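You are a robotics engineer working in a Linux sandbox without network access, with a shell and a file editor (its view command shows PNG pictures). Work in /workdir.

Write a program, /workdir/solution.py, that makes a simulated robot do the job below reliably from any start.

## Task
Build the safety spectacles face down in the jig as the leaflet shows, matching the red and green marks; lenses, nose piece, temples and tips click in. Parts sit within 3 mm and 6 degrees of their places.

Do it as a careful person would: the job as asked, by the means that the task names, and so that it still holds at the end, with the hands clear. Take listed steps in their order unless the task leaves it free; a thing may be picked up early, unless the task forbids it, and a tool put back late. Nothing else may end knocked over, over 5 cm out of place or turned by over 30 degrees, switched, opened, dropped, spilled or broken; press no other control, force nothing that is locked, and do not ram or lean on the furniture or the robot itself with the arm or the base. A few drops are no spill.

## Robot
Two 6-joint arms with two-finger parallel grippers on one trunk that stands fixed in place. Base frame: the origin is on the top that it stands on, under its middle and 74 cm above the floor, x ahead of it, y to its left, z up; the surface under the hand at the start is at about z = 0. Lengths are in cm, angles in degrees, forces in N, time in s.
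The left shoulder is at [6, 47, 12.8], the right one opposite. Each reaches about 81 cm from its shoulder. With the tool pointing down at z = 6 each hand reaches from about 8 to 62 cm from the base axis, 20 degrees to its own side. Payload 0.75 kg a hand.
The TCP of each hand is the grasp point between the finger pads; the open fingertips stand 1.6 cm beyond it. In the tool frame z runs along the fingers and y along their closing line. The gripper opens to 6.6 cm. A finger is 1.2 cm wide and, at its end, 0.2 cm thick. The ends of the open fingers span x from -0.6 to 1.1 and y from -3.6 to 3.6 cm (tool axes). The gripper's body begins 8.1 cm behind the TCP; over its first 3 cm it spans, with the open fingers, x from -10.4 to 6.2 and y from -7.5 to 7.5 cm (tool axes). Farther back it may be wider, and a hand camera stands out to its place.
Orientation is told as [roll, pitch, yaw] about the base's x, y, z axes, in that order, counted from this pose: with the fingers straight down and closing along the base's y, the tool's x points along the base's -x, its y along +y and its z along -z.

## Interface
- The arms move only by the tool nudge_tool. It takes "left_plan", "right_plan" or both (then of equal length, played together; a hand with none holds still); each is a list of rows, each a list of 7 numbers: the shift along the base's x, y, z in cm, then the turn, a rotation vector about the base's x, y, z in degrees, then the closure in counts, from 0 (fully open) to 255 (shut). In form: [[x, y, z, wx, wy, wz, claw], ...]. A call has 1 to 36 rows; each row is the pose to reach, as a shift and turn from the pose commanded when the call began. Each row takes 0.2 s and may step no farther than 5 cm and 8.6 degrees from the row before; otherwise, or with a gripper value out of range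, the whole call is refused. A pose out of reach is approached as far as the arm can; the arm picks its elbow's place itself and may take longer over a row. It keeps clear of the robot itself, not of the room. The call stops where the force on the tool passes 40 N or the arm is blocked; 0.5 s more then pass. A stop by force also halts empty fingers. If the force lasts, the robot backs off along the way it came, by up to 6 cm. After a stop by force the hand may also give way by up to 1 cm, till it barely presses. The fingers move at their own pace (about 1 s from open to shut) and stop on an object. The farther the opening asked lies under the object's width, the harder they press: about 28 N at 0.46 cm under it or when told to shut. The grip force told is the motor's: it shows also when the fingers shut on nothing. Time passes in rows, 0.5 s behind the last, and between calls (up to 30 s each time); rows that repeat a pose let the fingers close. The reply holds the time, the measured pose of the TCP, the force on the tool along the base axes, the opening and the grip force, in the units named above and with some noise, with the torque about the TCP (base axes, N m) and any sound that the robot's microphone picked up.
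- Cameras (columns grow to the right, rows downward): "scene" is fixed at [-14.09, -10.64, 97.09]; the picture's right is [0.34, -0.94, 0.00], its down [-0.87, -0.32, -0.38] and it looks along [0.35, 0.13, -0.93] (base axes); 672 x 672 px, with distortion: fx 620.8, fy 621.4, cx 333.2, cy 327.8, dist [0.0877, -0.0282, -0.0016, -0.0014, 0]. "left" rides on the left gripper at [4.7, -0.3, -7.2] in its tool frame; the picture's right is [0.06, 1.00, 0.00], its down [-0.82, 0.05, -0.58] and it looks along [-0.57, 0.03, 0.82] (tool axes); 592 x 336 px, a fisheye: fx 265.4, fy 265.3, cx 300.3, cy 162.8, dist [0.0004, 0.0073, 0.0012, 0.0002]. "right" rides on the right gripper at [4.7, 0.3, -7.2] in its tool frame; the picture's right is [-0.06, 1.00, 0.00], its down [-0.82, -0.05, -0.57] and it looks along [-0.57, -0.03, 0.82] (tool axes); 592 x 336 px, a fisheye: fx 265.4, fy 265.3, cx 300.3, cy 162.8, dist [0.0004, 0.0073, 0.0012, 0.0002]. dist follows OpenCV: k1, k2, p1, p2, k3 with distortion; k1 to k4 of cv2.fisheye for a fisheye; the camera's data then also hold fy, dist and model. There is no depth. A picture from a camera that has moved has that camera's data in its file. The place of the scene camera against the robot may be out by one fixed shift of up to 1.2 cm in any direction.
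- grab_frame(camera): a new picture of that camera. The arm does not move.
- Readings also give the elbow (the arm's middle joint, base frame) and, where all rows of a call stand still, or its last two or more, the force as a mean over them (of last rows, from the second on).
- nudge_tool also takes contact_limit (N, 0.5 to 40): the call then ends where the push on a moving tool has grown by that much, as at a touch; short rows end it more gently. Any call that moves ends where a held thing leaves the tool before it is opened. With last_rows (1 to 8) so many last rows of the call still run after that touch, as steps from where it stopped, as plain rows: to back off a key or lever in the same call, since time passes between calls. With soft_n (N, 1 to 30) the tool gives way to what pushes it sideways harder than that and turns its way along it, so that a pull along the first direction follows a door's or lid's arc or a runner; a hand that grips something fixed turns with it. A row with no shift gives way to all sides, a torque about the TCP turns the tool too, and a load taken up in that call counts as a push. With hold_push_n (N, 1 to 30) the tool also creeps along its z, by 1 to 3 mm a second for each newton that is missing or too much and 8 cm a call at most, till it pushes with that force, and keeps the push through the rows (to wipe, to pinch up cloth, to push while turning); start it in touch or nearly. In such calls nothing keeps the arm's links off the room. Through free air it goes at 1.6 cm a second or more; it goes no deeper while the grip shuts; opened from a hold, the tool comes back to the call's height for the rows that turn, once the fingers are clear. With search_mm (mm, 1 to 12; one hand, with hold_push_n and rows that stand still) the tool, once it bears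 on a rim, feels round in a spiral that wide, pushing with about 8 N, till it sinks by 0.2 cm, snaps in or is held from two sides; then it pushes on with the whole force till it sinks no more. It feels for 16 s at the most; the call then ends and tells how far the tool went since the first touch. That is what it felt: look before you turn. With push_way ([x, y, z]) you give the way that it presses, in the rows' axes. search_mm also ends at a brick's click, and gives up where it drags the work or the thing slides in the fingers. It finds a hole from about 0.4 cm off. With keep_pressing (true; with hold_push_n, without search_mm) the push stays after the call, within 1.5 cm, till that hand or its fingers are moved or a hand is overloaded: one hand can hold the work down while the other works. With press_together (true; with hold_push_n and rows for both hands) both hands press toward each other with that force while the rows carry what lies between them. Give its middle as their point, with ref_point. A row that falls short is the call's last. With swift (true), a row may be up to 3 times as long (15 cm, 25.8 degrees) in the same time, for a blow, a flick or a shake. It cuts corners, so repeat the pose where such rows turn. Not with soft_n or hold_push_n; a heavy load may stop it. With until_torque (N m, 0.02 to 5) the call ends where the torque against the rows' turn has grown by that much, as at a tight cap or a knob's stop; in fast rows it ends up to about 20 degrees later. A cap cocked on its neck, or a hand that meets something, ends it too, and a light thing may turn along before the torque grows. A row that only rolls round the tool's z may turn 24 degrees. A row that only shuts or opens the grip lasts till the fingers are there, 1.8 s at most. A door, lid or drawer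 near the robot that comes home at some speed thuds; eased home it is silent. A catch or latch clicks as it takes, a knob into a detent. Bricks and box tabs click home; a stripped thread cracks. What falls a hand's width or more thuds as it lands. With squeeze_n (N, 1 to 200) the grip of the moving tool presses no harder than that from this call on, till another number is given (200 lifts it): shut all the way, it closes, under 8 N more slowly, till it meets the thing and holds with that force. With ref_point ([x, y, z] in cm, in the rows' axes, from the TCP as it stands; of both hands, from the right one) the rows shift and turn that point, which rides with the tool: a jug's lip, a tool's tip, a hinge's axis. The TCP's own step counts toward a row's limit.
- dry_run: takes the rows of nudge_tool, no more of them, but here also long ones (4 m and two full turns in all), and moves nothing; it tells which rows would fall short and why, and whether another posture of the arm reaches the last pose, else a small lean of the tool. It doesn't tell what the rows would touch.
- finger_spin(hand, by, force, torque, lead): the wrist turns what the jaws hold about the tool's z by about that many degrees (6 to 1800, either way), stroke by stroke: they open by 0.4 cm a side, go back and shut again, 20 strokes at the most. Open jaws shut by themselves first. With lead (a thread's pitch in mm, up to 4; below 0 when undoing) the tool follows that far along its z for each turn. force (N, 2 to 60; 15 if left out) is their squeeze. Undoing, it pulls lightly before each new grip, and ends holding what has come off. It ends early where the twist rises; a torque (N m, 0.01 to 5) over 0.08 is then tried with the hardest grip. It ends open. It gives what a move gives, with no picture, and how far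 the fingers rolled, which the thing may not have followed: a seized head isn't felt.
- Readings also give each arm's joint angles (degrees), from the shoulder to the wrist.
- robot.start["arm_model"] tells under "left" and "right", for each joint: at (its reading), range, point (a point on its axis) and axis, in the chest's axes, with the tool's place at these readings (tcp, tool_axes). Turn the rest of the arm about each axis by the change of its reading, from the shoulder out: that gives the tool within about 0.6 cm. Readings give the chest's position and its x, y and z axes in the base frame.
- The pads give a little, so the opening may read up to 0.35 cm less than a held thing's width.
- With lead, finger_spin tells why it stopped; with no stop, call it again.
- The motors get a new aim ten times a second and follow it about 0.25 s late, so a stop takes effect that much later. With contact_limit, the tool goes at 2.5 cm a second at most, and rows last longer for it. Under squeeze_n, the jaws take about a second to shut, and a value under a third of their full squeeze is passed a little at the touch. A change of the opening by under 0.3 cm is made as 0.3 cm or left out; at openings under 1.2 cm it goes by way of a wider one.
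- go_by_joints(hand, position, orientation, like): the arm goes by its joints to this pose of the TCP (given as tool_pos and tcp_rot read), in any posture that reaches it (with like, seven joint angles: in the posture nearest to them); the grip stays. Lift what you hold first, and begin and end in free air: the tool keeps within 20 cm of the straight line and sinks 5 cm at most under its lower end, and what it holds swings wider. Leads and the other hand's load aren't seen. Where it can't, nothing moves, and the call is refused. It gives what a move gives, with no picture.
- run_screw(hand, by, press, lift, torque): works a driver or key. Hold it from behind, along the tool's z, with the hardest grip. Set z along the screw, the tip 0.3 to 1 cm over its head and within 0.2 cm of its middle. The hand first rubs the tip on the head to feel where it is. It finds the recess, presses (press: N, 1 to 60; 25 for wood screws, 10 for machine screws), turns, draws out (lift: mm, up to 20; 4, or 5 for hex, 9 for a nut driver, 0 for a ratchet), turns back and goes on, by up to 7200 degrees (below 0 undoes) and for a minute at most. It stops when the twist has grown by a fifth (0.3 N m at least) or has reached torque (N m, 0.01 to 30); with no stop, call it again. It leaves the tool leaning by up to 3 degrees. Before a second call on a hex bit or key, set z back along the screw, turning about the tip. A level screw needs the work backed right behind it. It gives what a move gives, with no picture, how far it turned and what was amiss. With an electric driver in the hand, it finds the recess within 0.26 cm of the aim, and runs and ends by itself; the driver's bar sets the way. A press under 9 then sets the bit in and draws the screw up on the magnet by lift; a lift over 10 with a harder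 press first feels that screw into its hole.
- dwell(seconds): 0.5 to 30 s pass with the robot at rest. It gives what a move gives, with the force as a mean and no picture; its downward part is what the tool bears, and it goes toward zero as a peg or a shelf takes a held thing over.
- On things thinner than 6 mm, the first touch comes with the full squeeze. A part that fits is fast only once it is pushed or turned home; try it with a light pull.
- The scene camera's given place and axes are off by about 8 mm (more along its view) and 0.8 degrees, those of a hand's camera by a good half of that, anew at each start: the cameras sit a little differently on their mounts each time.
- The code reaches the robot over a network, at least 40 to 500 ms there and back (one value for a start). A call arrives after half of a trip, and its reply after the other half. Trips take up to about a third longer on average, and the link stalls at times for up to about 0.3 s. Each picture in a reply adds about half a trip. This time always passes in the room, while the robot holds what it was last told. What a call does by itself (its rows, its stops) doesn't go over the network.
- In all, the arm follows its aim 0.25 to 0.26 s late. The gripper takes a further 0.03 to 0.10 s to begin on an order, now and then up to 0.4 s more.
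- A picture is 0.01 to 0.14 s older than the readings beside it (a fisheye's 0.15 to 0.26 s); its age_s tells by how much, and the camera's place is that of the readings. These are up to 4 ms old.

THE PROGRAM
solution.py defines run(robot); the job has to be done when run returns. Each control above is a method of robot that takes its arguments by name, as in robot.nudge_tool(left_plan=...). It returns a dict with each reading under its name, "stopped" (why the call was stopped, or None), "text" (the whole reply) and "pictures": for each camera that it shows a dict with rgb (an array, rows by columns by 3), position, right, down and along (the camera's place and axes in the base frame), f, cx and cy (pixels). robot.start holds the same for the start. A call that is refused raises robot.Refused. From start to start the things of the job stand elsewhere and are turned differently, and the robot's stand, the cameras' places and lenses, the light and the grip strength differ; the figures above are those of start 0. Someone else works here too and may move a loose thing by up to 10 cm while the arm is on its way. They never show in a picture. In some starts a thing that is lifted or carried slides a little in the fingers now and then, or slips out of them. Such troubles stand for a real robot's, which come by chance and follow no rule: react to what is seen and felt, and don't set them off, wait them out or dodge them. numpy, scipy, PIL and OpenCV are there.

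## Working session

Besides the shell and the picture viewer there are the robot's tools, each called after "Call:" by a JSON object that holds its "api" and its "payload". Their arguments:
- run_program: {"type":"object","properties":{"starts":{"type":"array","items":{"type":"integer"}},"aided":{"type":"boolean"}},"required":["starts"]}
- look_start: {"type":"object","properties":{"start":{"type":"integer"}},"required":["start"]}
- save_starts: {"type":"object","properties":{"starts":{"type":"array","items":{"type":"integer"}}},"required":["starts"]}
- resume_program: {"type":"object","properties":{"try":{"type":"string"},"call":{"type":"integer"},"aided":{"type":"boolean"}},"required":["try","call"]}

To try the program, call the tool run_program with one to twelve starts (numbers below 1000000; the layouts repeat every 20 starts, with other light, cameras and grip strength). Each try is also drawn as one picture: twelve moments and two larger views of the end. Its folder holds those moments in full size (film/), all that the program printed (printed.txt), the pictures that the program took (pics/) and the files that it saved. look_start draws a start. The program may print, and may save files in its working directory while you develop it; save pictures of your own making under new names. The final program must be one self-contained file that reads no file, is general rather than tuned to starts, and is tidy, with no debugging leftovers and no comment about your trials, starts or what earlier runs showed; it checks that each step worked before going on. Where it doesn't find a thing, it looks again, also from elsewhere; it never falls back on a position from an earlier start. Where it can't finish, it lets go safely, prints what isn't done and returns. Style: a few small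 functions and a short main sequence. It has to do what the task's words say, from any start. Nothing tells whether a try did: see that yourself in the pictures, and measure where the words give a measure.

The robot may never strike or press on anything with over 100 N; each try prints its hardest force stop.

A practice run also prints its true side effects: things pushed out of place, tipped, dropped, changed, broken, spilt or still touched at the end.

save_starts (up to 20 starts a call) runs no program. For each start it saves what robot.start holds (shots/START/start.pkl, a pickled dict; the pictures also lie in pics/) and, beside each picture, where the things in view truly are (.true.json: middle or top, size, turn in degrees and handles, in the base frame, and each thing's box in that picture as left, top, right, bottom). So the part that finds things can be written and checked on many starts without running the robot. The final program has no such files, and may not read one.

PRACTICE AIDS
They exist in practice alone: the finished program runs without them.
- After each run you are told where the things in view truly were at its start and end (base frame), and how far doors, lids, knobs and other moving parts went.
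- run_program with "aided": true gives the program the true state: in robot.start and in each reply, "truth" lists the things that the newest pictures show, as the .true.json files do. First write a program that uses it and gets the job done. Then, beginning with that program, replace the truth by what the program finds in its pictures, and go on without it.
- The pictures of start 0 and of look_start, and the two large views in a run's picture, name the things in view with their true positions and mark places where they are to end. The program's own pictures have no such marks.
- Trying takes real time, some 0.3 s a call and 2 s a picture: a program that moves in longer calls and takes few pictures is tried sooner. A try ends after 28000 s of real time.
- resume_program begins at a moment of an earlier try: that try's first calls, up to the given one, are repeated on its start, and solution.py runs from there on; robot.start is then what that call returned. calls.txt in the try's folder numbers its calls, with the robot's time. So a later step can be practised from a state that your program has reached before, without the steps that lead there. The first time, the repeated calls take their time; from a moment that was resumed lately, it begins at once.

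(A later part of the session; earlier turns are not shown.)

```bash
cd /workdir; ls; ls runs | tail -30; wc -l src/*.py dev/*.py; cat src/1_math.py src/6_arm.py
```

```text
dev
pics
runs
shots
solution.py
src
start0
008_start0
008_start20
009_start0
010_start0
011_start0
012_start0
013_start0
014_start0
015_start0
016_start0
017_start0
018_start0
019_start0
020_start0
021_start1
021_start12
021_start13
021_start15
021_start2
021_start3
021_start5
021_start6
021_start7
022_start0
022_start2
022_start5
023_start0
023_start11
023_start2
023_start5
    79 src/1_math.py
   216 src/2_shapes.py
    99 src/3_view.py
   164 src/4_world.py
    99 src/5_find.py
   247 src/6_arm.py
   174 src/7_cell.py
   253 src/8_skills.py
    87 dev/ba.py
    38 dev/base.py
    42 dev/cam.py
   103 dev/dbg.py
    13 dev/e1.py
    27 dev/e2.py
    29 dev/e3.py
    17 dev/e4.py
    15 dev/e5.py
    37 dev/e6.py
    25 dev/e7.py
     6 dev/emb.py
     7 dev/f0.py
    21 dev/f1.py
    18 dev/f2.py
    15 dev/f3.py
    15 dev/g0.py
    13 dev/g1.py
    16 dev/geo.py
    21 dev/kin.py
    23 dev/m0.py
    12 dev/o1.py
    16 dev/o2.py
    13 dev/o3.py
     7 dev/o4.py
    25 dev/off.py
    13 dev/ov.py
    20 dev/plot.py
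     6 dev/reach.py
    17 dev/sheet.py
     1 dev/state.py
    13 dev/t1.py
    17 dev/t2.py
    12 dev/t3.py
   136 dev/vis.py
    37 dev/x0.py
    21 dev/x1.py
    14 dev/x2.py
     9 dev/z1.py
    35 dev/z2.py
    10 dev/z3.py
    11 dev/z4.py
    50 dev/z5.py
    16 dev/z6.py
    42 dev/z7.py
  2472 total
"""Builds the safety spectacles in the jig.

Solid models of the bench, the parts and the fingers are laid on the edges in the hand cameras' pictures.
One Kalman filter holds their poses together with the arms' joint offsets and the cameras' mounts, and the
hands are steered by it. Lengths are in cm; poses are 4x4 matrices in the base frame unless said otherwise.
"""
from collections import namedtuple
from itertools import product

import cv2
import numpy as np
from scipy.linalg import expm
from scipy.ndimage import binary_dilation, binary_opening
from scipy.spatial import ConvexHull
from scipy.spatial.distance import cdist
from scipy.spatial.transform import Rotation


class Trouble(Exception):
    """A step did not work."""


def expect(holds, otherwise):
    if not holds:
        raise Trouble(otherwise)


# ---------------------------------------------------------------- poses

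def pose(place=(0, 0, 0), turn=(0, 0, 0)):
    """A pose from a place and roll, pitch and yaw in degrees."""
    T = np.eye(4)
    T[:3, :3] = Rotation.from_euler('xyz', turn, degrees=True).as_matrix()
    T[:3, 3] = place
    return T


def pose_from_axes(place, axes):
    T = pose(place)
    T[:3, :3] = Rotation.from_matrix(np.transpose(axes)).as_matrix()
    return T


inv = np.linalg.inv
DOWN = pose(turn=(0, 180, 0))  # the tool's axes with the fingers straight down


def raised(T, height):
    return pose((0, 0, height)) @ T


def apply(T, points):
    return np.asarray(points, float) @ T[:3, :3].T + T[:3, 3]


def screw(twist):
    """The motion along a twist (shift, turn in radians)."""
    x, y, z, a, b, c = twist
    return expm(np.array([[0, -c, b, x], [c, 0, -a, y], [-b, a, 0, z], [0, 0, 0, 0]]))


def adjoint(T):
    R = T[:3, :3]
    return np.block([[R, np.cross(T[:3, 3], R.T).T], [np.zeros((3, 3)), R]])


def gap(goal, T):
    """The shift and the rotation vector in degrees that take T to the goal."""
    return np.r_[goal[:3, 3] - T[:3, 3], Rotation.from_matrix(goal[:3, :3] @ T[:3, :3].T).as_rotvec(degrees=True)]


def lean(direction):
    """Degrees from straight up."""
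    return np.degrees(np.arctan2(norm(direction[:2]), direction[2]))


def norm(v):
    return np.linalg.norm(v, axis=-1)



# ---------------------------------------------------------------- arms

JOINTS = [0, 1, 3, 4, 5, 6]
UPPER_ARM, FOREARM, HAND, REACH = np.array([5.95, 0, 30]), 30., 20., 59.
LIMITS = np.radians([(-150, 150), (-95, 69), (15, 165), (-150, 150), (12, 120), (-168, 168)]).T
SLACK = np.array([.12, .9, .3, .25, .25, .25])  # degrees that a joint lets its aim run ahead before it follows
PAD = np.array([.33, 0, 1.7])  # the middle of the fingertips' ends in the tool frame
FULL_WIDTH = 6.6


def hold(point, turn=(0, 0, 0)):
    """The tool's pose with its fingertips at that point."""
    return pose(point, turn) @ DOWN @ pose(-PAD)


def backed(T, share=1.):
    """The tool's pose on its way to a grip or from it."""
    return raised(T @ pose((0, 0, -2.5 * share)), 1.5 * share)


class JointOffsets(Body):
    """True less told joint angles, in radians."""

    def __init__(self, world, name):
        super().__init__(world, name, None)
        self.angles = np.zeros(6)

    def correct(self, errors):
        self.angles = self.angles + errors


class Arm(Body):
    """An arm's geometry with its gripper and camera; T is the tool's true pose."""

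    def __init__(self, start, world, side):
        model = start['arm_model'][side]
        self.world, self.side = world, side
        self.shoulder = np.add(model['point'][1], start['chest position'])
        self.signs = np.where([1, 0, 0, 1, 0, 1], np.sign(model['axis'][0][2]), 1)
        self.fingers, self.gripper = {s: finger_shape(s) for s in (1, -1)}, gripper_shape()
        self.read(start)
        self.offsets = JointOffsets(world, side + ' joints')
        super().__init__(world, side + ' hand', self.told)
        effect = np.zeros((len(world.cov), 6))
        effect[self.offsets.slot], effect[self.slot] = np.eye(6), self.twists(self.angles)
        effect *= np.radians([.8, .8, 1, 2.5, 2, 2.5])
        world.cov += effect @ effect.T
        world.loosen(self, .1, .2)
        eye = View(start['pictures'][side]).T
        self.told_mount = inv(self.told) @ eye
        self.camera = world.put(Body(world, side + ' camera', eye), self, eye)
        world.loosen(self.camera, .35, .45)

    def read(self, reply):
        self.told = pose(reply[self.side + '_tool_pos'], reply[self.side + '_tcp_rot']) @ DOWN
        self.angles = np.radians(reply[self.side + '_joint angles'])[JOINTS]
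        self.width = reply[self.side + '_grip_width']
        self.force = np.array(reply[self.side + '_contact_force'])

    def links(self, angles):
        """The frame after each joint, with the number of the axis that it turns about."""
        T = np.eye(4)
        for offset, axis, angle in zip((self.shoulder, 0, UPPER_ARM, (0, 0, FOREARM), 0, 0), (2, 1, 1, 2, 1, 2),
                                       angles * self.signs):
            link, i, j = np.eye(4), (axis + 1) % 3, (axis + 2) % 3
            link[:3, 3], link[[i, i, j, j], [i, j, i, j]] = offset, (np.cos(angle), -np.sin(angle), np.sin(angle), np.cos(angle))
            T = T @ link
            yield T, axis

    def tool(self, angles):
        return list(self.links(angles))[-1][0] @ pose((0, 0, HAND))

    def twists(self, angles):
        return np.transpose([adjoint(T)[:, 3 + axis] for T, axis in self.links(angles)]) * self.signs

    def jacobian(self):
        """Shift and turn of the tool, in cm and degrees, for a degree of each joint."""
        twists = adjoint(pose(-self.told[:3, 3])) @ self.twists(self.angles)
        return np.vstack([np.radians(twists[:3]), twists[3:]])

    def posture(self, T, spare=0.):
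        """The told joint angles that put the tool truly at T; None if that is out of reach or too near the mast."""
        wrist = apply(T, (0, 0, -HAND)) - self.shoulder
        upper, span, out = norm(UPPER_ARM), norm(wrist), norm(wrist[:2])
        nearest = self.shoulder[:2] + wrist[:2] * np.clip(-self.shoulder[:2] @ wrist[:2] / out ** 2, 0, 1)
        if not 16 < span < upper + FOREARM or out < 10 or norm(nearest) < 8:
            return None
        crook, swing = np.arctan2(UPPER_ARM[0], UPPER_ARM[2]), np.arctan2(wrist[1], wrist[0])
        lean = np.arctan2(out, wrist[2]) - np.arccos((upper ** 2 + span ** 2 - FOREARM ** 2) / (2 * upper * span)) - crook
        bend = np.arccos((span ** 2 - upper ** 2 - FOREARM ** 2) / (2 * upper * FOREARM)) + crook
        turn = Rotation.from_euler('ZY', (swing, lean + bend)).inv() * Rotation.from_matrix(T[:3, :3])
        angles = np.r_[swing, lean, bend, turn.as_euler('ZYZ')] * self.signs - self.offsets.angles
        span = np.sqrt(upper ** 2 + FOREARM ** 2 + 2 * upper * FOREARM * np.cos(angles[2] - crook))
        inside = (angles > LIMITS[0] + spare / 20) & (angles < LIMITS[1] - spare / 20)
        return angles if inside.all() and span < REACH - spare else None

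    def follow(self, told, angles):
        """Carries the hand, and what rides on it, from that earlier reading to the present one."""
        before, after = (self.tool(q + self.offsets.angles) @ inv(self.tool(q)) @ T
                         for T, q in ((told, angles), (self.told, self.angles)))
        step = after @ inv(before)
        self.world.move(self, step, self.offsets, self.twists(self.angles + self.offsets.angles)
                        - adjoint(step) @ self.twists(angles + self.offsets.angles))
        way = gap(self.told, told)
        far = min(1, norm(way[:3]) / 15 + norm(way[3:]) / 45) ** .5
        self.world.loosen(self, .012 + .08 * far, .05 + .15 * far)

    def jaws(self, width):
        return [(shape, pose((0, s * width / 2, 0))) for s, shape in self.fingers.items()]

    def solids(self):
        return [(shape, self.T @ T) for shape, T in self.jaws(self.width)]

    def load(self):
        return [body for body in self.world.riders(self) if body.shape]

    def bulk(self, width):
        """The gripper at that opening with what it holds, in the tool frame."""
        return Bulk(self.jaws(width) + [(self.gripper, np.eye(4))] + [(b.shape, inv(self.T) @ b.T) for b in self.load()])

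    def clears(self, obstacles, T, width):
        return (obstacles.room(Bulk(self.jaws(width)), T, .1) > .03
                and obstacles.room(Bulk([(self.gripper, np.eye(4))]), T, 1) > .8)

    def strain(self, *poses):
        """How awkward the worst of these poses is for the arm."""
        postures = [self.posture(T, 1) for T in poses]
        return max(np.inf if q is None else 1.5 + abs(q) @ (0, 0, -.8, .3, 0, .5) for q in postures)

    def route(self, goal):
        """Postures that lead to the goal clear of things, by as small a detour as is found."""
        obstacles, bulk, end = self.world.obstacles(self), self.bulk(self.width), self.posture(goal)
        ends = [(T, obstacles.room(bulk, T, 2.5) - .15) for T in (self.T, goal)]
        for spread in np.linspace(0, 1.5, 200 * (end is not None)):
            stops = [self.angles, end]
            for T, _ in ends if spread else ():
                up, inward, back = self.world.random.uniform((0, -.05, -2), (20, .3, 8)) * min(1, spread + .15)
                stops.insert(-1, self.posture(pose((0, 0, up) + inward * (self.shoulder - T[:3, 3]) * (1, 1, 0) - (back, 0, 0)) @ T))
            if any(stop is None for stop in stops):
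                continue
            legs = [np.linspace(a, b, int(norm((b - a) * (28, 28, 24, 17, 17, 17))) + 2) for a, b in zip(stops, stops[1:])]
            poses = (self.tool(q + self.offsets.angles) for q in self.world.random.permutation(np.vstack(legs)))
            if all(obstacles.room(bulk, T, 2.6) > min(2.5 - spread, *(room + .15 * norm(gap(T, E)[:3]) for E, room in ends))
                   for T in poses):
                return np.vstack(legs)
        raise Trouble(f'no clear way for the {self.side} hand')


class Hand(Arm):
    """Moves an arm and looks through its camera."""

    def __init__(self, robot, world, side):
        super().__init__(robot.start, world, side)
        self.robot, self.claw, self.parked, self.clicks = robot, 0, False, 0
        self.lag = np.zeros(6)  # how far each joint's aim is ahead within its slack
        self.lead = np.zeros(6)  # how far the tool's aim is ahead, slack included

    def listen(self, reply):
        self.clicks += any(word in str(reply.get('heard')) for word in ('snap', 'click'))
        return reply

    def look(self, *watched):
        """Takes a picture; what the hand holds and the watched parts may turn out to have shifted."""
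        view = View(self.listen(self.robot.grab_frame(camera=self.side))['pictures'][self.side])
        before, self.told = self.told, view.T @ inv(self.told_mount)
        self.follow(before, self.angles)
        doubts = [(b, ((.25 * k, .03, .25 * k), (1, 7 * k, 1), self.T @ pose(PAD))) for b in self.load()[:1] for k in (1, 3)]
        doubts += [(b, (.25, 2.5)) for b in watched]
        self.world.observe(view, self.camera, [b for b in self.world.bodies if b.shape and b.tracked], doubts)
        return view

    def play(self, rows, **options):
        """Runs rows of shift and turn from the present aim, and notes how far the tool now lags behind it."""
        told, angles, lag = self.told, self.angles, self.jacobian() @ self.lag
        plan = [[*map(float, row), self.claw] for row in rows]
        reply = self.listen(self.robot.nudge_tool(**{self.side + '_plan': plan}, **options))
        self.read(reply)
        self.follow(told, angles)
        short = np.array(rows[-1]) - gap(self.told, told)
        self.lag = np.clip(np.linalg.lstsq(self.jacobian(), lag + short, rcond=1e-3)[0], -SLACK, SLACK)
        self.lead = self.lead + short
        self.stopped, self.parked = reply['stopped'], False
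        if self.stopped or options:
            self.lag, self.lead = np.zeros(6), np.zeros(6)

    def shift(self, way):
        """Moves the aim by a shift and a turn."""
        way = np.r_[way, np.zeros(6 - len(way))]
        rows = int(max(norm(way[:3]) / 2, norm(way[3:]) / 6)) + 1
        self.play([way * k / rows for k in range(1, min(rows, 36) + 1)])

    def grip(self, width):
        """Opens or shuts the fingers to that width."""
        self.claw = int(np.clip(255 * (1 - width / FULL_WIDTH), 0, 255))
        self.play([np.zeros(6)] * 4)

    def step(self, way):
        """Moves by a shift and a turn, taking up the slack of the joints that have to turn back."""
        jacobian = self.jacobian()
        turns = np.linalg.lstsq(jacobian, way, rcond=1e-3)[0]
        wanted = SLACK * np.clip(turns / (.08 + .05 * SLACK), -1, 1)
        self.shift(way + jacobian @ np.where((wanted - self.lag) * turns > 0, wanted - self.lag, 0))

    def go(self, goal, within=.4, point=PAD, tries=10):
        """Brings the tool straight to a pose, till the given point of it lies within that of its place (per axis)."""
        for _ in range(tries):
            way, miss = gap(goal, self.T), apply(goal, point) - apply(self.T, point)
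            if (abs(miss) < within).all() and norm(way[3:]) < 1 + 4 * np.min(within):
                self.lead = self.jacobian() @ self.lag
                return True
            self.step(way)
            if self.stopped or norm((self.lead - self.jacobian() @ self.lag)[:3]) > 2:
                self.relax()
                break
        return False

    def sink(self, goal, pace, give):
        """Lowers the tool to the goal in short steps, steering it. It ends at a click; False if it comes to rest before."""
        clicks, owed, up = self.clicks, 0, np.eye(6)[2]
        while (height := -gap(goal, self.T)[2]) > .05 and self.clicks == clicks:
            down = np.clip(height, .15, pace)
            self.shift(.6 * gap(raised(goal, height), self.T) - down * up)
            owed = max(0, owed + down - height - gap(goal, self.T)[2])
            if self.clicks == clicks and (owed > give or self.stopped):
                return False
        return True

    def relax(self):
        """Takes back what the aim has run ahead since the hand last stood free, so that it presses no more."""
        self.shift(-.9 * self.lead)

    def withdraw(self):
        start = self.T
        for share in (.2, .5, 1):
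            self.step(gap(backed(start, share), self.T))
        self.lead = self.jacobian() @ self.lag

    def travel(self, goal, within=.6):
        """Takes the tool to a pose by a clear way."""
        poses = [self.tool(q) for q in self.route(goal)]
        for k in range(0, len(poses) - 1, 24):
            self.play([gap(T, poses[k]) for T in poses[k + 1:k + 25]])
            self.lead = self.jacobian() @ self.lag
            expect(not self.stopped, f'the {self.side} hand was stopped: {self.stopped}')
        self.go(goal, within, tries=4)
```

```bash
cd /workdir; cat src/7_cell.py src/8_skills.py
```

```text
# ---------------------------------------------------------------- the cell

# A pinch closes along the y of its frame, the fingertips `depth` beyond its origin; it serves best at `pitch`.
Pinch = namedtuple('Pinch', 'origin turn width depth pitch cost')
# Areas bound a part's outline in square cm; at `mouth` over its seat it first meets what takes it.
Kind = namedtuple('Kind', 'material areas mouth pinches')
ALONG_X, ALONG_Y = (0, 0, 90), (0, 0, 0)
FRAME = Kind('blue', (6, 45), .6, [Pinch((BRIDGE_X, 0, .3), ALONG_X, 1.26, .1, -12, 0),
                                   *(Pinch((0, 3.3 * side, .3), ALONG_X, 4.8, .1, -12, 4) for side in (1, -1))])
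LENS = Kind('amber', (5, 26), .25, [Pinch((0, 0, .3), ALONG_X, 3.89, .05, -15, 0)])
NOSE = Kind('grey', (1.5, 9), .52, [Pinch((.15, 0, .5), ALONG_Y, 1.52, .2, -10, 0),
                                    Pinch((.1, 0, .19), (90, 0, 0), 1.42, .35, 0, 2),
                                    *(Pinch((.2, .22 * side, .22), (45 * side, 0, 0), 1.72, .3, 0, 2) for side in (1, -1))])
TEMPLE = Kind('blue', (1, 11), .82, [Pinch((0, 0, 3.6), ALONG_Y, .39, .6, -35, 0), Pinch((0, 0, 3.4), ALONG_X, .88, .35, -40, 1),
                                     Pinch((0, 0, 4.8), ALONG_X, .88, .35, -40, 3)])
SHIELD = Kind('clear', (1.5, 14), 10.45, [Pinch((-1.38, 0, .85), ALONG_X, 4.02, .35, -40, 0),
                                          Pinch((0, 0, 1.2), ALONG_Y, .78, .4, -35, 4)])
TIP = Kind('orange', (1, 8), 1.66, [Pinch((0, 0, 1.2), ALONG_X, 1.01, .35, -50, 0), Pinch((0, 0, 1.2), ALONG_Y, .61, .5, -50, 4)])


class Part(Body):
    """A part of the spectacles, which belongs at `place` on `home`. Its shape is None while it has to be found."""

    def __init__(self, world, name, kind, model, home, place):
        super().__init__(world, name, np.eye(4))
        self.kind, self.model, self.home, self.place = kind, model, home, place
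        self.colour, self.radius = name.split()[0], norm(np.ptp(model.wire, axis=0)) / 2
        self.clicked = False

    def seat(self, offset=(0, 0, 0)):
        return self.home.T @ pose(np.add(self.place, offset))

    def height(self):
        return (inv(self.seat()) @ self.T)[2, 3]

    def near_seat(self, aside, above, turn):
        way = gap(inv(self.seat()) @ self.T, np.eye(4))
        return bool(self.shape) and norm(way[:2]) < aside and abs(way[2]) < above and norm(way[3:]) < turn

    def seen(self):
        return (self.match or 0) > .5

    def done(self):
        if self.kind is FRAME:
            return self.near_seat(.25, .17, 2.5)
        return self.near_seat(.3, .3, 9) if self.kind is SHIELD else self.clicked


class Cell:
    """The robot's two hands, the bench and the parts, these in the order in which they go in."""

    def __init__(self, robot):
        self.robot, self.world, self.parts = robot, World(), []
        world = self.world
        self.hands = [Hand(robot, world, side) for side in ('left', 'right')]
        self.overhead = Body(world, 'scene camera', View(robot.start['pictures']['scene']).T)
        world.loosen(self.overhead, .7, .6)
        Body(world, 'stand', np.eye(4), stand_shape()).tracked = False
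        self.bench = Body(world, 'bench', pose((26, 0, 0)), bench_shape())
        world.loosen(self.bench, (6, 9, .1), (.05, .05, 1))
        self.leaflet = Body(world, 'leaflet', np.eye(4))
        frame = self.frame = self.add('frame', FRAME, frame_shape(), self.bench, (0, 0, 3.01),
                                      (-3.5, 25.02, 2.4), (.4, .3, .03), (.5, .5, 2))
        for colour, side in SIDES.items():
            self.add(colour + ' lens', LENS, lens_shape(colour), frame, (0, RIM_Y * side, .29), (6, 25.02 + 5 * side, 2.6))
        self.add('nose piece', NOSE, nose_shape(), frame, (BRIDGE_X, 0, .59), (-3, -30.02, 1.43))
        temples = {side: self.add(colour + ' temple', TEMPLE, temple_shape(colour), frame, (SOCKET_X, SOCKET_Y * side, .28),
                                  (4.97, -20.02 + 2.5 * side, .6), .03, (.5, 1, 1)) for colour, side in reversed(SIDES.items())}
        for colour, side in reversed(SIDES.items()):
            self.add(colour + ' side shield', SHIELD, shield_shape(), temples[side], (0, 0, .8),
                     (-2.5, -20.02 + 2.5 * side, 1.43), .02, (.5, .5, 2))
        for colour, side in SIDES.items():
            self.add(colour + ' side ear tip', TIP, tip_shape(), temples[side], (0, 0, 9.59),
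                     (5.03, -30.02 - 2.5 * side, 1.43), .03, (1, 3, 2))

    def add(self, name, kind, model, home, place, holder, *play):
        """A part is first looked for at its holder in the tray; where that leaves it little play, by its edges."""
        part = self.world.put(Part(self.world, name, kind, model, home, place), self.bench, self.bench.T @ pose(holder))
        if play:
            part.shape = model
            self.world.loosen(part, *play)
        self.parts.append(part)
        return part

    def settle(self):
        """Finds the bench and the leaflet in the start's pictures."""
        world, leaflet = self.world, self.leaflet
        views = [(View(self.robot.start['pictures'][name]), camera)
                 for name, camera in (('scene', self.overhead), *((h.side, h.camera) for h in self.hands))]
        for (view, camera), fingers in zip(views, ([], *([h] for h in self.hands))):
            world.fit(view, camera, fingers + [self.bench])
        world.put(leaflet, self.bench, self.bench.T @ pose((16, -6, 0))).shape = leaflet_shape()
        known = world.remember()
        world.loosen(leaflet, (3, 6, .2), (.3, 1, 12))
        for view, camera in views:
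            world.fit(view, camera, [leaflet])
        found = leaflet.T
        world.recall(known)
        leaflet.T, leaflet.tracked = found, False

    def park(self, hand):
        if not hand.parked:
            side = np.sign(hand.shoulder[1])
            hand.travel(hold((27, 44 * side, 24), (0, 0, -20 * side)), 2)
            hand.parked = True

    def use(self, hand):
        """Clears the bench for this hand."""
        for other in self.hands:
            if other is not hand:
                self.park(other)
        return hand

    def look_at(self, target, distance, earlier=()):
        """Brings the nearer hand's camera to see a point, from another side than the earlier places."""
        hand = self.use(min(self.hands, key=lambda h: norm(h.shoulder - target) + 6 * h.parked))
        if hand.width < FULL_WIDTH - .5:
            hand.grip(FULL_WIDTH)
        eye = (inv(hand.T) @ hand.camera.T)[:3, 3]
        obstacles, bulk, choices = self.world.obstacles(hand), hand.bulk(hand.width), []
        for yaw, pitch in product(range(0, 360, 20), (15, 0, -15, -30)):
            T = pose(target, (0, pitch, yaw)) @ DOWN @ pose(-eye - distance * np.array([-.37, 0, .93]))
            angles, sight = hand.posture(T, .5), apply(T, eye) - target
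            if angles is not None and all(norm(target + sight - place) > .5 * distance for place in earlier):
                hidden = 1.5 - obstacles.distance(target + np.linspace(2.5 / distance, 1, 30)[:, None] * sight, 1.5)
                choices.append((norm(angles - hand.angles) + abs(pitch) / 40 + 2 * hidden + 20 * (2 - obstacles.room(bulk, T, 2)), T))
        if not choices:
            return []
        hand.travel(min(choices, key=lambda choice: choice[0])[1], 1.2)
        return [(hand.look(), hand.camera)]

    def leads(self, part):
        """Places where a lost part may be: where it was, and what the scene camera and the hands show of its colour."""
        last = np.append(part.T[:2, 3], np.clip(part.T[2, 3], 1, 3))
        if part.kind is not NOSE or part.base is not self.bench:
            yield last
        for hand in self.hands:
            self.park(hand)
        view = View(self.robot.grab_frame(camera='scene')['pictures']['scene'])
        self.world.fit(view, self.overhead, [self.bench])
        usual = np.mean(part.kind.areas)
        found = sorted(patches(self.world, view, self.overhead, part),
                       key=lambda patch: norm(patch.place - last) / 25 + abs(np.log(patch.area / usual)))
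        yield from (patch.place for patch in found[:3])
        stations = [np.array((x, y, 1.)) for x in (9, 25, 40) for y in (-38, -14, 10, 34)]
        for station in sorted(stations, key=lambda station: norm(station - last)):
            for view, camera in self.look_at(station, 28):
                yield from [patch.place for patch in patches(self.world, view, camera, part) if norm(patch.place - station) < 16]

    def examine(self, part, place):
        """Looks at a place from two sides; if the part lies there, it is known from then on."""
        eyes, seen = [], []
        while len(seen) < 2 and len(eyes) < 3:
            for view, camera in self.look_at(place, 11 + 2.2 * part.radius, eyes) or [(None, None)]:
                near = [p for p in patches(self.world, view, camera, part) if norm(p.place - place) < 6] if view else []
            if not near:
                return False
            patch = min(near, key=lambda p: norm(p.place - place))
            eyes.append(camera.T[:3, 3])
            seen += [patch] * int(norm(patch.place - place) < 3.5)
            place = patch.place
        T, agreement = recognise(part, seen, self.world.random) if len(seen) > 1 else (None, 0)
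        if agreement > .55:
            self.world.move(part, T @ inv(part.T))
            self.world.put(part, self.bench, T).shape = part.model
            self.world.loosen(part, (.2, .2, .6), 5, pose_from_axes(place, camera.T[:3, :3].T))
            self.world.fit(view, camera, [part])
            part.shape = part.model if part.seen() else None
        return bool(part.shape)

    def find(self, part):
        expect(any(self.examine(part, place) for place in self.leads(part)), 'it is nowhere to be seen')


# ---------------------------------------------------------------- choosing grips

Grip = namedtuple('Grip', 'cost hand T pinch opening direct')  # T is the tool's pose on the part
LIFT = 3.5
SLIDE = 2.5  # a shield is let go this far over its seat


def laid(T):
    """The turn that brings a part held by this grip as near upright as the table leaves room for the hand."""
    axis = np.cross(-T[:3, 2], (0, 0, 1))
    most = 40 if abs(T[2, 1]) > .4 else 55
    return Rotation.from_rotvec(axis / (norm(axis) + 1e-9) * max(0, lean(-T[:3, 2]) - most), degrees=True)


def grips(cell, part):
    """All the grips that a hand reaches, each with its cost; those that reach the seat too are also given as direct."""
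    for pinch, flip, pitch, hand in product(part.kind.pinches, (0, 180), range(-180, 180, 5), cell.hands):
        T = pose(pinch.origin, pinch.turn) @ hold((0, 0, 0), (0, pitch, flip)) @ pose((0, 0, pinch.depth))
        pick, slant = part.T @ T, lean(-(part.T @ T)[:3, 2])
        if slant > 62:
            continue
        cost = pinch.cost + max(0, slant - 45) / 5 + hand.strain(pick, backed(pick), raised(pick, LIFT))
        costs = {True: abs(pitch - pinch.pitch) / 8 + hand.strain(*seat_poses(part, T)) if abs(pitch) < 66 else np.inf,
                 False: 20 + np.degrees(laid(T).magnitude()) / 4 + slant / 20}
        for direct, (shallow, margin) in product(costs, ((0, 1.4), (0, .7), (.15, .7), (.3, .7), (.45, .7), (.6, .7))):
            if cost + costs[direct] < np.inf and shallow < pinch.depth + .3:
                yield Grip(cost + costs[direct] + 6 * shallow - margin, hand, T @ pose((0, 0, -shallow)), pinch,
                           pinch.width + margin, direct)


def seat_poses(part, T):
    low = part.seat((0, 0, SLIDE if part.kind is SHIELD else .25)) @ T
    return low, backed(low), part.seat((0, 0, part.kind.mouth + 2.5)) @ T


def choose_grip(cell, part):
    others, own = cell.world.obstacles(part), Bulk([(b.shape, inv(part.T) @ b.T) for b in cell.world.riders(part) if b.shape])
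    for grip in sorted(grips(cell, part), key=lambda grip: grip.cost):
        poses = [part.T @ grip.T, backed(part.T @ grip.T), *(seat_poses(part, grip.T) if grip.direct else ())]
        if grip.hand.clears(own, grip.T, grip.pinch.width + .3) and all(grip.hand.clears(others, T, grip.opening) for T in poses):
            return grip
    return Grip(np.inf, *[None] * 5)


def next_part(cell):
    """The first part that is not in yet; of a pair, the one that leaves the better grips for both."""
    def cost(first, second):
        T, own = first.T, choose_grip(cell, first).cost
        first.T = first.seat()
        other, first.T = choose_grip(cell, second).cost, T
        return own + other

    waiting = sorted((part for part in cell.parts if not part.done()), key=lambda part: part.base not in cell.hands)
    pair = [part for part in waiting if part.kind is waiting[0].kind and part.shape and part.base is cell.bench]
    if len(pair) == 2 and cost(*pair[::-1]) < cost(*pair) - 1:
        return pair[1]
    return waiting[0] if waiting else None


# ---------------------------------------------------------------- handling parts

def confirm(hand, part):
    """Looks whether the part still lies where it is thought to."""
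    hand.look(part)
    if not part.seen():
        part.shape = None
        raise Trouble('it is not where it was')


def holds(hand, part):
    return part.base is hand and hand.width > part.grip.pinch.width / 2 - .05


def take(cell, part):
    grip = part.grip = choose_grip(cell, part)
    expect(grip.hand, 'there is no room to grip it')
    hand = cell.use(grip.hand)
    hand.grip(grip.opening)
    hand.travel(backed(part.T @ grip.T))
    confirm(hand, part)
    hand.go(backed(part.T @ grip.T, .4), .25)
    confirm(hand, part)
    hand.go(part.T @ grip.T, .09, tries=14)
    hand.grip(0)
    if not -.45 < hand.width - grip.pinch.width < .3:
        hand.grip(grip.opening)
        hand.withdraw()
        cell.world.loosen(part, .3, 4)
        raise Trouble('the fingers missed it')
    part.base = hand
    aside = apply(inv(hand.T) @ part.T, grip.pinch.origin)[1]
    cell.world.move(part, pose(-aside * hand.T[:3, 1]))
    cell.world.loosen(part, .05, (1.5, 2, 1.5), hand.T @ pose(PAD))
    for height in (.7, 1, LIFT - 1.7):
        hand.step(np.r_[0, 0, height, 0, 0, 0])
    check_load(hand, part)
    return hand


def check_load(hand, part):
    expect(holds(hand, part), 'it slipped out of the fingers')
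    hand.world.loosen(part, (.02, .005, .02), (.2, .7, .2), hand.T @ pose(PAD))
    hand.look(part.home)


def carried(hand, part, offset=(0, 0, 0)):
    """The tool's pose that brings the part that far from its seat."""
    return part.seat(offset) @ inv(part.T) @ hand.T


def hover(hand, part, aside):
    """Brings the part just over the mouth of its seat, from above, so that the joints' slack is taken up."""
    mouth = part.kind.mouth
    hand.go(carried(hand, part, (*aside, mouth + 1.9)), .3)
    check_load(hand, part)
    hand.step(gap(carried(hand, part, (*aside, mouth + 1.3)), hand.T))
    hand.sink(carried(hand, part, (*aside, mouth + .8)), .2, 1.5)
    check_load(hand, part)
    hand.sink(carried(hand, part, (*aside, mouth + .35)), .15, 1.2)
    hand.lead = hand.jacobian() @ hand.lag


def lay(hand, part, aside):
    hand.sink(carried(hand, part, (*aside, -.4)), .2, .55)
    return True


def plug(hand, part, aside):
    clicks = hand.clicks
    hand.play([np.zeros(6)] * 5, hold_push_n=15, push_way=[0, 0, -1], search_mm=3)
    if hand.clicks == clicks and part.height() < part.kind.mouth - .2:
        hand.sink(raised(hand.T, -1.2), .3, 2.5)
    return hand.clicks > clicks


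def thread(hand, part, aside):
    clicks = hand.clicks
    if not hand.sink(carried(hand, part, (*aside, part.kind.mouth - .45)), .2, .55):
        return False
    if part.kind is SHIELD:
        hand.sink(carried(hand, part, (0, 0, SLIDE)), .5, .8)
        return part.height() < part.kind.mouth - 1.5
    hand.sink(carried(hand, part, (0, 0, -.6)), .3, 2.5)
    return hand.clicks > clicks


def insert(cell, hand, part):
    """Tries the part in its seat, each time a little farther from where the seat is seen to be."""
    way_in = {FRAME.mouth: lay, LENS.mouth: lay, NOSE.mouth: plug, TEMPLE.mouth: plug}.get(part.kind.mouth, thread)
    hand.travel(carried(hand, part, (0, 0, part.kind.mouth + 2.5)))
    for aside in ((0, 0), (0, 0), (0, .07), (0, -.07), (.07, 0), (-.07, 0), (0, .14), (0, -.14)):
        hover(hand, part, aside)
        inside = way_in(hand, part, aside)
        hand.relax()
        cell.world.loosen(cell.frame, (.06, .06, .01), (.1, .2, .4))
        if inside:
            return
        hand.step(np.r_[0, 0, part.kind.mouth + 1.9 - part.height(), 0, 0, 0])
        cell.world.loosen(part, (.05, .01, .05), (.5, 2, .5), hand.T @ pose(PAD))
    raise Trouble('it does not go in')


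def let_go(hand, part, base):
    hand.grip(part.grip.opening)
    part.base = base
    hand.withdraw()


def press(hand, lens):
    """Pushes a lens home with the shut fingertips."""
    touch = lens.seat((0, 0, .44)) @ hold((0, 0, 0), (0, 0, np.degrees(np.arctan2(*-hand.T[1::-1, 0]))))
    hand.grip(0)
    hand.go(raised(touch, 1.5), .2)
    hand.step(gap(raised(touch, .6), hand.T))
    hand.lead = hand.jacobian() @ hand.lag
    hand.sink(raised(touch, -.8), .35, 2)
    hand.relax()
    hand.withdraw()


def set_down(cell, hand, part):
    """Lays the part on a free place of the table, as near upright as the hand can."""
    T = inv(part.T) @ hand.T
    tilt = np.eye(4)
    tilt[:3, :3] = laid(T).as_matrix()
    tilt = raised(tilt, -apply(tilt, part.model.wire)[:, 2].min())
    obstacles, bulk, choices = cell.world.obstacles(hand), hand.bulk(part.grip.opening), []
    for x, y in product(range(12, 44, 3), range(-40, 41, 4)):
        if obstacles.distance(np.array([(x, y, .5)]), 1) > 0 and obstacles.distance(np.array([(x, y, 5.)]), 6) > 4.9:
            for yaw in range(-180, 180, 30):
                goal = pose((x, y, 0), (0, 0, yaw)) @ tilt
                cost = hand.strain(goal @ T, raised(goal @ T, 3)) + norm(goal[:3, 3] - cell.bench.T[:3, 3]) / 10 + abs(yaw) / 45
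                choices.append((cost, goal))
    goal = next((goal for cost, goal in sorted(choices, key=lambda choice: choice[0])
                 if cost < np.inf and obstacles.room(bulk, raised(goal @ T, 2.5), 3) > 2.2), None)
    expect(goal is not None, 'there is no free place to lay it down')
    hand.travel(raised(goal @ T, 2.5))
    hand.look()
    hand.step(gap(raised(goal @ T, 1), hand.T))
    hand.sink(raised(goal @ T, -1), .3, .7)
    hand.relax()
    let_go(hand, part, None)
    part.shape = None


def mount(cell, part):
    """Brings one part from wherever it is into its seat, or at least into a better position for that."""
    if not part.shape:
        cell.find(part)
    hand = part.base if part.base in cell.hands else take(cell, part)
    if not part.grip.direct:
        return set_down(cell, hand, part)
    clicks = hand.clicks
    insert(cell, hand, part)
    let_go(hand, part, part.home)
    if part.kind is not FRAME:
        cell.world.put(part, part.home, part.seat() if part.kind is SHIELD else part.T)
    cell.world.loosen(part, (.06, .06, .1), 1)
    hand.look(cell.frame, part)
    if part.kind is LENS and hand.clicks == clicks and part.near_seat(.2, .3, 5):
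        press(hand, part)
        cell.world.loosen(part, .05, 1)
        hand.look(cell.frame, part)
    part.clicked = hand.clicks > clicks
    expect(part.done(), 'it is not in its seat')


def recover(cell):
    """After a trouble: empty hands get clear, and what has left a hand has to be found again."""
    for hand, part in product(cell.hands, cell.parts):
        if part.base is hand and not holds(hand, part):
            part.base = part.shape = None
            hand.grip(part.grip.opening)
            hand.step(np.r_[0, 0, 3, 0, 0, 0])


def run(robot):
    cell = Cell(robot)
    cell.settle()
    tries = dict.fromkeys(cell.parts, 0)
    while (part := next_part(cell)) and tries[part] < 3:
        tries[part] += 1
        try:
            mount(cell, part)
        except (Trouble, robot.Refused) as trouble:
            print(f'{part.name}: {trouble}')
            recover(cell)
    for hand in cell.hands:
        cell.park(hand)
    missing = [part.name for part in cell.parts if not part.done()]
    print('Not done: ' + ', '.join(missing) if missing else 'The spectacles are built.')
```

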